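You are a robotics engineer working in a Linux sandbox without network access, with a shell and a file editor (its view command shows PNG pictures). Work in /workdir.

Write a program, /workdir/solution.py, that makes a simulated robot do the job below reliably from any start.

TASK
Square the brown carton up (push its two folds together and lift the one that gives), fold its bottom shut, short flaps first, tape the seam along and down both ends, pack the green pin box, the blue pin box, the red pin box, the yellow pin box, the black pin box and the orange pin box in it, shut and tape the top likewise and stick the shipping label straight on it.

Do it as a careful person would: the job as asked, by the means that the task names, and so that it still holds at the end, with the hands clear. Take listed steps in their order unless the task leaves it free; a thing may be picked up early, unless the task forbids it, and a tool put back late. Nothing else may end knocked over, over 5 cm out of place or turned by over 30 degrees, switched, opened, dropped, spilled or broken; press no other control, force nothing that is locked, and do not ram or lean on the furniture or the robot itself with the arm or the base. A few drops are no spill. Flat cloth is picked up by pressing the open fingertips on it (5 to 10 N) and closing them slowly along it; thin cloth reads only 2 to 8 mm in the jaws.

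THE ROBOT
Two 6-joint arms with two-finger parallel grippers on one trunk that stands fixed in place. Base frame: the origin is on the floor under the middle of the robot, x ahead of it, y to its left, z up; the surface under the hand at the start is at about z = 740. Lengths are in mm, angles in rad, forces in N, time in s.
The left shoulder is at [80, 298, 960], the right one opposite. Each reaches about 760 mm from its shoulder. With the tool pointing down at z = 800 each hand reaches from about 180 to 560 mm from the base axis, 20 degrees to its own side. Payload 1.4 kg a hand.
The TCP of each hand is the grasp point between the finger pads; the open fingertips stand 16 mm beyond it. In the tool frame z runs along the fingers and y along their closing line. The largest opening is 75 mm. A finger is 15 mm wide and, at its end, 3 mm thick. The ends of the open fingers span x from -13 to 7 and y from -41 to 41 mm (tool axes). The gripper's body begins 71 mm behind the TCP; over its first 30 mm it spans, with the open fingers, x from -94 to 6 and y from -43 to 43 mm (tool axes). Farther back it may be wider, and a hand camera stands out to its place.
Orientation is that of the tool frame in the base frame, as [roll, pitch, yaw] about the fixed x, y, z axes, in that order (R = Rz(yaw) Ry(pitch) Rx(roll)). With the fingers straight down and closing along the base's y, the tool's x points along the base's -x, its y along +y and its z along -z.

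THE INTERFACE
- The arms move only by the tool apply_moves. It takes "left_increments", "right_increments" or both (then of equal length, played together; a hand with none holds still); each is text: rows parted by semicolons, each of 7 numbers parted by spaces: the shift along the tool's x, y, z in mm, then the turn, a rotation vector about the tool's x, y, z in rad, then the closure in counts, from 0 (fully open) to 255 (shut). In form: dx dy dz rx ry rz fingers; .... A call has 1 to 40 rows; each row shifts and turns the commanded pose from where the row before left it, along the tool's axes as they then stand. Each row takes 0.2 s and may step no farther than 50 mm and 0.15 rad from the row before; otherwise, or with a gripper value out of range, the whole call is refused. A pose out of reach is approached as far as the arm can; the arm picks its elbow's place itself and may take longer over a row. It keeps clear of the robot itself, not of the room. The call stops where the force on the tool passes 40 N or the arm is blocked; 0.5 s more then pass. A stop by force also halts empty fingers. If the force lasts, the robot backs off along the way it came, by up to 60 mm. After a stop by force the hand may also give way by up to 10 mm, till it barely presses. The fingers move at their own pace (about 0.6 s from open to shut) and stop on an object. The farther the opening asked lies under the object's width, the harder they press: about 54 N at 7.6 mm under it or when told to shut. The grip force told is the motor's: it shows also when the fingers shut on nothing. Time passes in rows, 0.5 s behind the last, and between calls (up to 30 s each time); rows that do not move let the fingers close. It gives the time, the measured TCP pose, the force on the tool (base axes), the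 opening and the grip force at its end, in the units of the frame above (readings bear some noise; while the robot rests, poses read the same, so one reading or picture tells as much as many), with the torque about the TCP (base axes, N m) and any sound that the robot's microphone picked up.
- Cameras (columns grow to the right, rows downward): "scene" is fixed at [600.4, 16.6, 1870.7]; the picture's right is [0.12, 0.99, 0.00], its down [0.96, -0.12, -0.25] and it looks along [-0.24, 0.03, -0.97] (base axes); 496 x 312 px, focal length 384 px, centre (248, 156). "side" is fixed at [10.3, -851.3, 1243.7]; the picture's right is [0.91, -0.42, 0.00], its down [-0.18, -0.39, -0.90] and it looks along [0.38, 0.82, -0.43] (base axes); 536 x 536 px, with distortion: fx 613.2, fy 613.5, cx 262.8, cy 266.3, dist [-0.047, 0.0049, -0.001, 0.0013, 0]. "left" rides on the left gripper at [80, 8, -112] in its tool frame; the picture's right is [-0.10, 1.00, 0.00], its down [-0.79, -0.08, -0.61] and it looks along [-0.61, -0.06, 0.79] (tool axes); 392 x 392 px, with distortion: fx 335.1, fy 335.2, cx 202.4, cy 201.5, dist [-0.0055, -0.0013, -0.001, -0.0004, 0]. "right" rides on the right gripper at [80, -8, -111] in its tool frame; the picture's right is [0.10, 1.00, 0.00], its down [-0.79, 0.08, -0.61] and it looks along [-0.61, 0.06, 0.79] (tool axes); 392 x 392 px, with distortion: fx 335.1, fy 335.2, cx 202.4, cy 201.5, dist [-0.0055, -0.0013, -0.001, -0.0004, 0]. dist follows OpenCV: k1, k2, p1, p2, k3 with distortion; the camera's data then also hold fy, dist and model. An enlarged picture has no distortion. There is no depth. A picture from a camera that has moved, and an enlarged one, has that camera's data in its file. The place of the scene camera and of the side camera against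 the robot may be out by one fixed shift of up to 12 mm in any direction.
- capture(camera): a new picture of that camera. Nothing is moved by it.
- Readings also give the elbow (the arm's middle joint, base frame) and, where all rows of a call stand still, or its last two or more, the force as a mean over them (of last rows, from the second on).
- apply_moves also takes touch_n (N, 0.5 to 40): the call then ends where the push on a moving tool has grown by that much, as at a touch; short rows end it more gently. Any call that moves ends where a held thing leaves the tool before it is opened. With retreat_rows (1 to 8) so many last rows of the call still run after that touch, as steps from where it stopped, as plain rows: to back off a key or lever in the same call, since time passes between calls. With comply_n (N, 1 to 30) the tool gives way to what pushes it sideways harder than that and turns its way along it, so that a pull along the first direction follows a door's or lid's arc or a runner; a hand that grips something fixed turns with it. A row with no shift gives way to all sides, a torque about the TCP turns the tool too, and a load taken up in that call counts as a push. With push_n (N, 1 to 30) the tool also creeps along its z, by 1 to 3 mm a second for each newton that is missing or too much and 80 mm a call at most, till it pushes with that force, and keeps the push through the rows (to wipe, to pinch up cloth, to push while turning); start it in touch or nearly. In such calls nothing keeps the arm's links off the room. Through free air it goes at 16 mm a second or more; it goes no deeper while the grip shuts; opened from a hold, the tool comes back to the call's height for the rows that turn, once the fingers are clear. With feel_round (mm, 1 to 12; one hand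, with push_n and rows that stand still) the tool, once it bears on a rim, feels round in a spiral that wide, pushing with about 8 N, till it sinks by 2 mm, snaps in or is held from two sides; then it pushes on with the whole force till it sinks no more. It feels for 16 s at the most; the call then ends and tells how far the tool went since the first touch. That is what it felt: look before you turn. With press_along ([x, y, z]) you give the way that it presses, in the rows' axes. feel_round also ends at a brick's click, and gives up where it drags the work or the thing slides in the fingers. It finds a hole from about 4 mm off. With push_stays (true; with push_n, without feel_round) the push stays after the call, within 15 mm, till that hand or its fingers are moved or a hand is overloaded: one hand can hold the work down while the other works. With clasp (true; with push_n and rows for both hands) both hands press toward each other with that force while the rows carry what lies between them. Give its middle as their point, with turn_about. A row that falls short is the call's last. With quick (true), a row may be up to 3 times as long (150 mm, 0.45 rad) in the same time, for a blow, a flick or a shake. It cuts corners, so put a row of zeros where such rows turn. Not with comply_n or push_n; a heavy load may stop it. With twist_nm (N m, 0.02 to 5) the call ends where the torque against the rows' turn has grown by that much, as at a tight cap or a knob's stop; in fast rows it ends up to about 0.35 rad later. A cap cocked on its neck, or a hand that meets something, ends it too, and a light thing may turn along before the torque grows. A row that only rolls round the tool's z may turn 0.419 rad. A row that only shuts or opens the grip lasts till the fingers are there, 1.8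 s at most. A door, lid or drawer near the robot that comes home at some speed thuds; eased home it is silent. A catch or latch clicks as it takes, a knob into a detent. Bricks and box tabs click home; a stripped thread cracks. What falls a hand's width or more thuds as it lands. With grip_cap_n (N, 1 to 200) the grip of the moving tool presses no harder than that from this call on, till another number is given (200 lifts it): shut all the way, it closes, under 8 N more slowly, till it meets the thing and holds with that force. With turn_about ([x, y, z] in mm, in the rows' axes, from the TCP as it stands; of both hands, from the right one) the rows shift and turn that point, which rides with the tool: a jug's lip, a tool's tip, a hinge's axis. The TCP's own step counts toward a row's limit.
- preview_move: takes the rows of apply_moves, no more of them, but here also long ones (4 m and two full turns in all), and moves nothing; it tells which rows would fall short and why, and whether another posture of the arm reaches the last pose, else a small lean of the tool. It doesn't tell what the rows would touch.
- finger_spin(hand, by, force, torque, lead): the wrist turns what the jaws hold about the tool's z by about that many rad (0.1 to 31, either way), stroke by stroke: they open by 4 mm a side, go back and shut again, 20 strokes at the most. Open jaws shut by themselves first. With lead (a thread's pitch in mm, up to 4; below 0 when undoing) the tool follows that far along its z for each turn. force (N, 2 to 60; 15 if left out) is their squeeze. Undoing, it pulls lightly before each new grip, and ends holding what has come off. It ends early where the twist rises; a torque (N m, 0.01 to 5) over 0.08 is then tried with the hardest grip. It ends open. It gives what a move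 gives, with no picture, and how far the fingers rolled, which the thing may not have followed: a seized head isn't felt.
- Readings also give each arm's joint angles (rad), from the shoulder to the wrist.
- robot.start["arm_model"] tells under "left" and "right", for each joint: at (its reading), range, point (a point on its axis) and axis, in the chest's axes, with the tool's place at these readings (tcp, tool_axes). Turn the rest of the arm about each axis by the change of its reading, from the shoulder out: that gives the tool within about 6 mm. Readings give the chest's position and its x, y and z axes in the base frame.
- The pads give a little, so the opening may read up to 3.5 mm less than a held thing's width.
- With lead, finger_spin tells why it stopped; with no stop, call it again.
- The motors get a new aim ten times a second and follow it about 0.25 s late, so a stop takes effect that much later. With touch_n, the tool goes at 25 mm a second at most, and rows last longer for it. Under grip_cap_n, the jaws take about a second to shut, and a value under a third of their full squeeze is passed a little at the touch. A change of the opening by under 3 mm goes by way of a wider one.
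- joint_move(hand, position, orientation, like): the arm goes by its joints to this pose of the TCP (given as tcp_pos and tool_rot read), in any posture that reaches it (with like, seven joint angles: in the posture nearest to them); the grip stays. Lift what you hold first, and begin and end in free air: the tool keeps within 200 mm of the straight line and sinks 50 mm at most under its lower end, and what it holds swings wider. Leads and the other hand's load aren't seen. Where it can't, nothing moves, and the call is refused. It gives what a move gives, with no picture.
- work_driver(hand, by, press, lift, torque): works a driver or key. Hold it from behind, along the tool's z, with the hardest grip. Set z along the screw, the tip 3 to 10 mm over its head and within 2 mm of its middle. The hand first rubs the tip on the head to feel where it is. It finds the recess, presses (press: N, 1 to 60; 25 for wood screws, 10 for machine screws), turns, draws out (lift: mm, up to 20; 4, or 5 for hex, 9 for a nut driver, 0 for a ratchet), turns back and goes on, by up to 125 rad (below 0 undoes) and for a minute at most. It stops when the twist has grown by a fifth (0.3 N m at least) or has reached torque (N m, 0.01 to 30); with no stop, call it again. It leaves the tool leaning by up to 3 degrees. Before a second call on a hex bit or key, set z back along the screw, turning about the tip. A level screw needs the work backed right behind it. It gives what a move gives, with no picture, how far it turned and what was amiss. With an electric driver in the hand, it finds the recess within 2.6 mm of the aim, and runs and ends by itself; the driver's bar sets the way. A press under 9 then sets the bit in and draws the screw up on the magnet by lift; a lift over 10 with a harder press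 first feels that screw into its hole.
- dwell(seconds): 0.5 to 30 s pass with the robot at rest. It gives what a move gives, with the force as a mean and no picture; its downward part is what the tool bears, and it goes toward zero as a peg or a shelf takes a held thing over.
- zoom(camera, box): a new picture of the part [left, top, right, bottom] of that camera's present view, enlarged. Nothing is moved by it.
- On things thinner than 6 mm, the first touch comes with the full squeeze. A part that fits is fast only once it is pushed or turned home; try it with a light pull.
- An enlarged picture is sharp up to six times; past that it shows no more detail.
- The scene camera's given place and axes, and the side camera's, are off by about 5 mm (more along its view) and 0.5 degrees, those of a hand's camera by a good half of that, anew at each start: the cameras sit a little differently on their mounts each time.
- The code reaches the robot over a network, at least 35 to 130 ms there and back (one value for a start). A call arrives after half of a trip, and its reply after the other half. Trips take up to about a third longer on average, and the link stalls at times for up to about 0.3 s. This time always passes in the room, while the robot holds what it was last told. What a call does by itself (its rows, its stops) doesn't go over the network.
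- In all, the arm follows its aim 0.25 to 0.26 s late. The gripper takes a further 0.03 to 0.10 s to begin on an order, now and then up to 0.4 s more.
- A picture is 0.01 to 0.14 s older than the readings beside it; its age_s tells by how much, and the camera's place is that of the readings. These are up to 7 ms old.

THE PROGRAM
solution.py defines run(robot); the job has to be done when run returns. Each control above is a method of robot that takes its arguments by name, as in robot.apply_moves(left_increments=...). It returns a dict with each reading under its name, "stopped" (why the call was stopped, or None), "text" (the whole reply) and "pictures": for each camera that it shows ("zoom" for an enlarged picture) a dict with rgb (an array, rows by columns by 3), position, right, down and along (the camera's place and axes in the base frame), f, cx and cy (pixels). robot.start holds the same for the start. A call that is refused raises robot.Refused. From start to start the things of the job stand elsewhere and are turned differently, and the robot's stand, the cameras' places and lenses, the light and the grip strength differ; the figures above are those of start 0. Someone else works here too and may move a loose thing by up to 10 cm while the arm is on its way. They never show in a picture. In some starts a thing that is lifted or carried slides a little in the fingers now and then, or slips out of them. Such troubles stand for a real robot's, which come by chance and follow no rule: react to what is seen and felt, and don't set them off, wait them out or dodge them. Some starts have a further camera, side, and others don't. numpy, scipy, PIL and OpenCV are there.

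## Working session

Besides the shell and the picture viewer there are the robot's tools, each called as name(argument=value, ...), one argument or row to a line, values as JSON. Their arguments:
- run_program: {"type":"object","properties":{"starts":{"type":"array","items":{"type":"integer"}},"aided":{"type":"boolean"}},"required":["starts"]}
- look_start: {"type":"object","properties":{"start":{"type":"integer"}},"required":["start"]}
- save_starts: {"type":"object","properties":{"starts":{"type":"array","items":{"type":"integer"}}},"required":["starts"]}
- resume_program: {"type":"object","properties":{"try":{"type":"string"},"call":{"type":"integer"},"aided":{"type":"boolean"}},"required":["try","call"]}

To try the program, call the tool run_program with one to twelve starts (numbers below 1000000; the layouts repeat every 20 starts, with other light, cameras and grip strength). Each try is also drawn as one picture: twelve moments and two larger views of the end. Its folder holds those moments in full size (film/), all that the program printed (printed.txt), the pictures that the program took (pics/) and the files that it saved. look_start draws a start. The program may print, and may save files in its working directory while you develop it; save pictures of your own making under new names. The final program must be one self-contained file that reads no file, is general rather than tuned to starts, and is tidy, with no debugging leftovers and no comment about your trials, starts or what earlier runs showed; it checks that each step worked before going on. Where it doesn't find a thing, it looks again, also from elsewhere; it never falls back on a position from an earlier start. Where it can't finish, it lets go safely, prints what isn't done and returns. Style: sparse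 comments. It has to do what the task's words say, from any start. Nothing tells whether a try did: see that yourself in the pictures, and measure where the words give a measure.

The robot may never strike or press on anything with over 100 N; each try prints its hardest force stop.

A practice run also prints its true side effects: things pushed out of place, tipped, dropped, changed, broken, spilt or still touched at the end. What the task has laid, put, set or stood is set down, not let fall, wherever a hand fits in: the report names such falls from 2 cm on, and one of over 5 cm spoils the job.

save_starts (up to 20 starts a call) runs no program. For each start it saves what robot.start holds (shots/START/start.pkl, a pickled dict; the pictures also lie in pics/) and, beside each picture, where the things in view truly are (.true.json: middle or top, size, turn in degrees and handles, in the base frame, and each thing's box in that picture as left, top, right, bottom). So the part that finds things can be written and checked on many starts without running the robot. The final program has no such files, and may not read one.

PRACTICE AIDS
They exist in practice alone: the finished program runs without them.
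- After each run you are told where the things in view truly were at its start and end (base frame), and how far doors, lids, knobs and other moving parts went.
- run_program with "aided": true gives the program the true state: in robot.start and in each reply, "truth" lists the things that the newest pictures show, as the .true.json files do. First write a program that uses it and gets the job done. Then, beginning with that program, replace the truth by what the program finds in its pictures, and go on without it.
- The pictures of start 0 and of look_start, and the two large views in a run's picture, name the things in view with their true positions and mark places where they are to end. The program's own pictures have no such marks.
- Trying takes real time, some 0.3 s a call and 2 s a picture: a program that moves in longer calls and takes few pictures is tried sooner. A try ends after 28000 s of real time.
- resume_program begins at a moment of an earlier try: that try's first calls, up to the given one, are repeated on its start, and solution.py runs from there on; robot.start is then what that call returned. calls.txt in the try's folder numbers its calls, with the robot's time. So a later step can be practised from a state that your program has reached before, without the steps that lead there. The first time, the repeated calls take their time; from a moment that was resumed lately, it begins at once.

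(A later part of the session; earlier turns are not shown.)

```bash
cd /workdir; for d in runs/056_start*; do echo == $d; grep -E "failed|GAVE|STOP" $d/log.txt | cut -c1-150; awk '/CHECKPOINT square/{f=1;print prev} f{print} {prev=$0}' $d/log.txt | grep -v "CHECK\|shorts\|way [1356]" | sed -e 's/gun\[[^]]*\] yaw[-0-9]* tilt[0-9]*//' -e 's/from <[^>]*>//' | cut -c1-170 | head -14; done
```

```text
== runs/056_start0
222s #135 failed the short flaps do not stay down C[362, -3, 869] yaw-100 tilt90 box[315, 317, 755]t0 box[355, 459, 755]t0 box[396, 262, 755]t0 box[50
260s #158 failed the carton was not found as it should stand C[383, -8, 869] yaw-93 tilt90 fbf=-61 ftf=-8 leftW=83 rightW=83 box[315, 317, 755]t0 box[
291s #170 failed the carton was not found as it should stand C[383, -8, 869] yaw-93 tilt90 fbf=-61 ftf=-8 leftW=83 rightW=83 box[315, 317, 755]t0 box[
GAVE UP in fold_bottom_shorts the carton was not found as it should stand
291s #172 failed end C[383, -8, 869] yaw-93 tilt90 fbf=-61 ftf=-8 leftW=83 rightW=83 box[315, 317, 755]t0 box[355, 459, 755]t0 box[396, 262, 755]t0 bo
170s #94 locate 0 (0.35) <438,32,740|6.1>  C[437, 54, 742] yaw-84 tilt0
170s #94 clasp left (0,45,25) 0.38 
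183s #99 drawing 2.90 C[435, 60, 747] yaw-85 tilt5 backW=112 bbf=-17 leftW=68 rightW=68
185s #101 way 0 2.50 [-4.5 -6.6 2.7] [1.0 -1.6 -2.4] C[396, 26, 790] yaw-86 tilt22 backW=103 bbf=-5 leftW=77 rightW=77
188s #105 way 2 2.50 [-6.9 -1.6 -1.4] [-0.7 0.5 -1.7] C[311, 7, 843] yaw-88 tilt50 backW=103 bbf=-5 leftW=77 rightW=77
190s #109 way 4 2.50 [-10.2 0.2 -1.4] [-2.4 0.5 -1.7] C[300, -2, 866] yaw-91 tilt78 backW=106 bbf=-5 leftW=74 rightW=74
194s #115 carried 2.50 C[294, -8, 869] yaw-90 tilt90 backW=107 bbf=6 leftW=73 rightW=73
202s #119 locate 0 (0.21) <401,-37,740|-0.2>  C[292, -8, 869] yaw-90 tilt90 rightW=73
202s #120 locate 0 (0.27) <326,7,740|0.2>  C[292, -8, 869] yaw-90 tilt90 rightW=73
216s #129 creased 8.20 7.40 C[377, -3, 867] yaw-97 tilt89 fbf=-96 ftf=-14 leftW=81 rbf=3 rightW=81
222s #133 locate 1 (0.21,0.28) <326,15,740|0.3>  C[362, -3, 869] yaw-100 tilt90
222s #135 failed the short flaps do not stay down C[362, -3, 869] yaw-100 tilt90 box[315, 317, 755]t0 box[355, 459, 755]t0 box[396, 262, 755]t0 box[507, 438, 755]t0 box[5
225s #138 locate 0 (0.28,0.21) <326,14,740|-0.1>  C[362, -3, 869] yaw-100 tilt90
238s #147 creased 6.90 7.50 C[389, 14, 867] yaw-99 tilt89 fbf=-105 ftf=-12 leftW=77 rightW=77
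== runs/056_start15
215s #137 failed the carton was not found as it should stand C[263, -16, 869] yaw-91 tilt90 backW=107 leftW=73 rightW=73 box[270, 356, 755]t0 box[215,
241s #149 failed the carton was not found as it should stand C[263, -16, 869] yaw-91 tilt90 backW=107 leftW=73 rightW=73 box[270, 356, 755]t0 box[215,
267s #161 failed the carton was not found as it should stand C[263, -16, 869] yaw-91 tilt90 backW=107 leftW=73 rightW=73 box[270, 356, 755]t0 box[215,
GAVE UP in stand_inverted the carton was not found as it should stand
267s #163 failed end C[263, -16, 869] yaw-91 tilt90 backW=107 leftW=73 rightW=73 box[270, 356, 755]t0 box[215, 266, 755]t0 box[410, 194, 755]t0 box[25
174s #103 locate 0 (0.32) <320,-95,740|5.5>  C[320, -92, 742] yaw-84 tilt0 backW=98  rightW=82
174s #103 clasp left (-30,45,35) 0.15 
184s #110 drawing 3.00 C[330, -83, 744] yaw-85 tilt3 backW=108 bbf=-26 rightW=72
187s #112 way 0 2.80 [2.1 -8.3 4.0] [-0.1 -1.8 -1.7] C[323, -70, 797] yaw-86 tilt26 backW=103 bbf=-10 leftW=77 rightW=77
189s #116 way 2 2.80 [-2.6 2.8 -0.2] [0.1 -0.4 -0.2] C[306, -57, 830] yaw-88 tilt44 backW=103 bbf=-10 leftW=77 rightW=77
192s #120 way 4 3.00 [-32.8 23.2 -18.8] [-0.3 1.1 4.4] C[322, -44, 855] yaw-91 tilt62 backW=105 bbf=-13 leftW=75 rightW=75
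195s #126 carried 2.50 C[264, -16, 869] yaw-90 tilt90 backW=107 bbf=7 leftW=73 rightW=73
203s #130 locate 0 (0.23) <347,-28,740|-0.3>  C[263, -16, 869] yaw-91 tilt90  rightW=73
203s #131 locate 0 (0.24) <347,79,740|-1.0>  C[263, -16, 869] yaw-91 tilt90  rightW=73
212s #133 locate 0 (0.14) <319,-34,740|-16.3>  C[263, -16, 869] yaw-91 tilt90 backW=107 leftW=73 rightW=73
215s #135 locate 0 (0.23) <346,-37,740|-4.9>  C[263, -16, 869] yaw-91 tilt90 backW=107 leftW=73 rightW=73
215s #137 failed the carton was not found as it should stand C[263, -16, 869] yaw-91 tilt90 backW=107 leftW=73 rightW=73 box[270, 356, 755]t0 box[215, 266, 755]t0 box[410
228s #142 locate 1 (0.17,0.23) <347,-27,740|-0.2>  C[263, -16, 869] yaw-91 tilt90  rightW=73
228s #143 locate 0 (0.18,0.17) <372,21,740|-1.1>  C[263, -16, 869] yaw-91 tilt90  rightW=73
== runs/056_start16
226s #137 failed the carton was not found as it should stand C[280, -23, 869] yaw-90 tilt90 backW=100 leftW=80 rightW=80 box[323, 270, 755]t0 box[353,
   STOP 153 stopped in row 1 (left hand): the arm was blocked (hand on something o [0.1, 0.8, 2.9] [-0.5, -0.3, 2.3]
253s #155 failed stopped in row 1 (left hand): the arm was blocked (hand on something outside); the command C[282, -38, 869] yaw-91 tilt90 lbf=83 left
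   STOP 168 stopped in row 1 (left hand): the held thing left the tool; the comman [-1.5, 0.0, 0.8] [-0.4, -0.6, 0.1]
   STOP 169 stopped in row 2 (left hand): the held thing left the tool; the comman [-0.7, 0.4, 0.6] [1.1, -0.3, -0.8]
183s #103 locate 0 (0.39) <428,87,740|-8.3>  C[429, 77, 742] yaw-98 tilt0 
183s #103 clasp right (0,45,20) 0.47 
195s #110 drawing 2.30 C[427, 86, 744] yaw-100 tilt3 backW=101 bbf=-14 rightW=79
197s #112 way 0 2.60 [-2.6 3.9 1.1] [0.6 1.6 -1.4] C[395, 71, 782] yaw-97 tilt18 backW=102 leftW=78 rightW=78
200s #116 way 2 2.60 [-0.7 4.4 0.9] [-2.1 -1.4 -2.7] C[292, 28, 847] yaw-94 tilt52 backW=102 bbf=-3 leftW=78 rightW=78
203s #120 way 4 2.60 [-0.8 1.7 2.1] [-1.9 -0.1 -1.7] C[279, -10, 877] yaw-91 tilt81 backW=102 bbf=-3 leftW=78 rightW=78
207s #126 carried 2.60 C[281, -23, 869] yaw-90 tilt90 backW=100 bbf=5 leftW=80 rightW=80
214s #130 locate 0 (0.25) <373,-34,740|-10.0>  C[280, -23, 869] yaw-90 tilt90  rightW=80
214s #131 locate 0 (0.24) <379,-35,740|-10.1>  C[280, -23, 869] yaw-90 tilt90  rightW=80
222s #133 locate 0 (0.16) <322,-22,740|-13.0>  C[280, -23, 869] yaw-90 tilt90 backW=100 leftW=80 rightW=80
226s #135 locate 0 (0.26) <366,-35,740|-10.8>  C[280, -23, 869] yaw-90 tilt90 backW=100 leftW=80 rightW=80
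226s #137 failed the carton was not found as it should stand C[280, -23, 869] yaw-90 tilt90 backW=100 leftW=80 rightW=80 box[323, 270, 755]t0 box[353, 371, 755]t0 box[494
239s #142 locate 1 (0.12,0.29) <360,-39,740|0.2>  C[280, -23, 869] yaw-90 tilt90  rightW=80
   TEXT 148 right hand out of reach, approached as far as the arm can: row 1 (row 1: the arm would meet the other arm; short by 6.0 mm and 0.0 rad)
== runs/056_start17
188s #103 failed the fingers missed the flap C[483, 78, 742] yaw-97 tilt0 backW=105 rightW=75 box[384, 397, 755]t0 box[500, 363, 755]t0 box[514, 260, 
239s #140 failed the carton was not found as it should stand C[371, -15, 869] yaw-107 tilt90 backW=102 leftW=78 rightW=78 box[384, 397, 755]t0 box[500
257s #152 failed the carton was not found as it should stand C[371, -15, 869] yaw-107 tilt90 backW=102 leftW=78 rightW=78 box[384, 397, 755]t0 box[500
GAVE UP in stand_inverted the carton was not found as it should stand
257s #154 failed end C[371, -15, 869] yaw-107 tilt90 backW=102 leftW=78 rightW=78 box[384, 397, 755]t0 box[500, 363, 755]t0 box[514, 260, 755]t0 box[4
174s #95 locate 0 (0.37) <449,32,740|0.4>  
174s #95 clasp right (0,60,20) -0.43 
188s #101 drawing 0.20 C[483, 78, 742] yaw-97 tilt0 backW=105 rightW=75
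188s #103 failed the fingers missed the flap C[483, 78, 742] yaw-97 tilt0 backW=105 rightW=75 box[384, 397, 755]t0 box[500, 363, 755]t0 box[514, 260, 755]t0 box[482, 434,
200s #108 locate 0 (0.34,0.27) <482,57,740|-7.1>  
200s #108 clasp right (-60,60,20) -0.40 
211s #113 drawing 2.80 C[479, 82, 748] yaw-97 tilt5 backW=104 bbf=-11 rightW=76
213s #115 way 0 2.80 [-2.4 5.8 2.8] [-0.4 0.6 -2.3] C[453, 69, 782] yaw-95 tilt18 backW=104 rightW=76
217s #119 way 2 2.80 [-1.0 -0.8 5.3] [-1.7 -0.9 -1.1] C[371, 42, 845] yaw-93 tilt52 backW=104 rightW=76
220s #123 way 4 2.80 [-1.1 -3.7 4.7] [-3.0 0.6 -1.5] C[355, 12, 869] yaw-90 tilt81 backW=104 rightW=76
223s #129 carried 2.80 C[351, 3, 871] yaw-91 tilt89 backW=102 bbf=3 rightW=78
232s #133 locate 0 (0.20) <464,-9,740|-0.2>  C[371, -15, 869] yaw-107 tilt90  rightW=78
232s #134 locate 0 (0.20) <456,-68,740|-25.8>  C[371, -15, 869] yaw-107 tilt90  rightW=78
235s #136 locate 0 (0.20) <454,-67,740|-24.2>  C[371, -15, 869] yaw-107 tilt90 backW=102 leftW=78 rightW=78
== runs/056_start4
242s #139 failed the carton was not found as it should stand C[249, -9, 869] yaw-89 tilt90 backW=104 leftW=76 rightW=76 box[208, 188, 755]t0 box[288, 
268s #151 failed the carton was not found as it should stand C[249, -9, 869] yaw-89 tilt90 backW=104 leftW=76 rightW=76 box[208, 188, 755]t0 box[288, 
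295s #163 failed the carton was not found as it should stand C[247, -10, 869] yaw-89 tilt90 backW=104 leftW=76 rightW=76 box[208, 188, 755]t0 box[288,
GAVE UP in stand_inverted the carton was not found as it should stand
295s #165 failed end C[247, -10, 869] yaw-89 tilt90 backW=104 leftW=76 rightW=76 box[208, 188, 755]t0 box[288, 354, 755]t0 box[316, 188, 755]t0 box[52
197s #106 locate 0 (0.32) <307,3,740|5.6>  C[311, -12, 742] yaw-84 tilt0  rightW=82
197s #106 clasp right (0,30,30) 0.30 
208s #112 drawing 2.90 C[315, -6, 744] yaw-86 tilt3 backW=101 bbf=-22 rightW=79
211s #114 way 0 2.80 [0.7 6.6 -1.2] [-0.6 0.1 -2.3] C[314, -10, 797] yaw-86 tilt24 backW=102 bbf=-7 leftW=78 rightW=78
214s #118 way 2 2.80 [-1.6 1.6 3.0] [-0.6 -1.1 -2.7] C[292, -13, 836] yaw-87 tilt47 backW=102 bbf=-8 leftW=78 rightW=78
217s #122 way 4 2.80 [-11.3 -12.3 -6.0] [0.1 -0.8 1.1] C[280, -11, 860] yaw-89 tilt72 backW=103 bbf=-9 leftW=77 rightW=77
221s #128 carried 2.80 C[250, -9, 869] yaw-89 tilt90 backW=104 bbf=7 leftW=76 rightW=76
230s #132 locate 0 (0.19) <333,-15,740|0.4>  C[249, -9, 869] yaw-89 tilt90  rightW=76
230s #133 locate 0 (0.27) <236,4,740|0.8>  C[249, -9, 869] yaw-89 tilt90  rightW=76
238s #135 locate 0 (0.22) <300,-15,740|-0.1>  C[249, -9, 869] yaw-89 tilt90 backW=104 leftW=76 rightW=76
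242s #137 locate 0 (0.23) <336,-26,740|-12.9>  C[249, -9, 869] yaw-89 tilt90 backW=104 leftW=76 rightW=76
242s #139 failed the carton was not found as it should stand C[249, -9, 869] yaw-89 tilt90 backW=104 leftW=76 rightW=76 box[208, 188, 755]t0 box[288, 354, 755]t0 box[316,
255s #144 locate 1 (0.11,0.19) <333,-15,740|0.4>  C[249, -9, 869] yaw-89 tilt90  rightW=76
255s #145 locate 1 (0.20,0.26) <236,4,740|1.0>  C[249, -9, 869] yaw-89 tilt90  rightW=76
== runs/056_start9
141s #75 failed the flat carton did not open C[326, 72, 742] yaw-90 tilt0 backW=178 box[315, 465, 755]t0 box[385, 287, 755]t0 box[436, 457, 755]t0 box
282s #159 failed the carton was not found as it should stand C[251, -1, 869] yaw-90 tilt90 backW=105 leftW=75 rightW=75 box[315, 465, 755]t0 box[385, 
299s #171 failed the carton was not found as it should stand C[251, -1, 869] yaw-90 tilt90 backW=105 leftW=75 rightW=75 box[315, 465, 755]t0 box[385, 
317s #183 failed the carton was not found as it should stand C[251, -1, 869] yaw-90 tilt90 backW=105 leftW=75 rightW=75 box[315, 465, 755]t0 box[385, 
GAVE UP in stand_inverted the carton was not found as it should stand
317s #185 failed end C[251, -1, 869] yaw-90 tilt90 backW=105 leftW=75 rightW=75 box[315, 465, 755]t0 box[385, 287, 755]t0 box[436, 457, 755]t0 box[298
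242s #126 locate 0 (0.32) <334,80,740|0.8>  C[338, 67, 742] yaw-89 tilt0  leftW=84
242s #126 clasp right (0,45,25) 0.38 
254s #132 drawing 2.80 C[337, 71, 744] yaw-90 tilt3 backW=97 bbf=-18 leftW=83 rightW=83
256s #134 way 0 2.50 [-1.9 6.9 1.9] [-0.7 -0.7 -1.9] C[315, 55, 787] yaw-89 tilt21 backW=101 bbf=-5 leftW=79 rightW=79
260s #138 way 2 2.50 [-4.8 0.4 5.9] [-0.7 0.1 -1.5] C[286, 25, 839] yaw-89 tilt48 backW=101 bbf=-6 leftW=79 rightW=79
263s #142 way 4 2.50 [-11.8 -8.5 4.0] [-1.1 -0.1 -0.6] C[269, 7, 864] yaw-89 tilt75 backW=104 bbf=-6 leftW=76 rightW=76
267s #148 carried 2.50 C[253, -2, 869] yaw-89 tilt90 backW=105 bbf=7 leftW=75 rightW=75
274s #152 locate 0 (0.20) <338,-22,740|-8.7>  C[251, -1, 869] yaw-90 tilt90  rightW=75
274s #153 locate 0 (0.16) <333,-21,740|-1.6>  C[251, -1, 869] yaw-90 tilt90  rightW=75
278s #155 locate 0 (0.15) <335,-36,740|-3.5>  C[251, -1, 869] yaw-90 tilt90 backW=105 rightW=75
282s #157 locate 0 (0.24) <332,-33,740|-1.6>  C[251, -1, 869] yaw-90 tilt90 backW=105 leftW=75 rightW=75
282s #159 failed the carton was not found as it should stand C[251, -1, 869] yaw-90 tilt90 backW=105 leftW=75 rightW=75 box[315, 465, 755]t0 box[385, 287, 755]t0 box[436,
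291s #164 locate 1 (0.07,0.20) <338,-22,740|-8.7>  C[251, -1, 869] yaw-90 tilt90  rightW=75
291s #165 locate 1 (0.13,0.16) <333,-21,740|-1.6>  C[251, -1, 869] yaw-90 tilt90  rightW=75
```

```bash
cd /workdir && wc -l src/*
```

```text
   183 src/a_kin.py
   363 src/b_motion.py
   182 src/c_vision.py
   196 src/d_find.py
   131 src/e_sight.py
   165 src/f_gun.py
   609 src/g_carton.py
   161 src/h_tape.py
   161 src/i_pack.py
   131 src/j_label.py
    22 src/z_run.py
  2304 total
```

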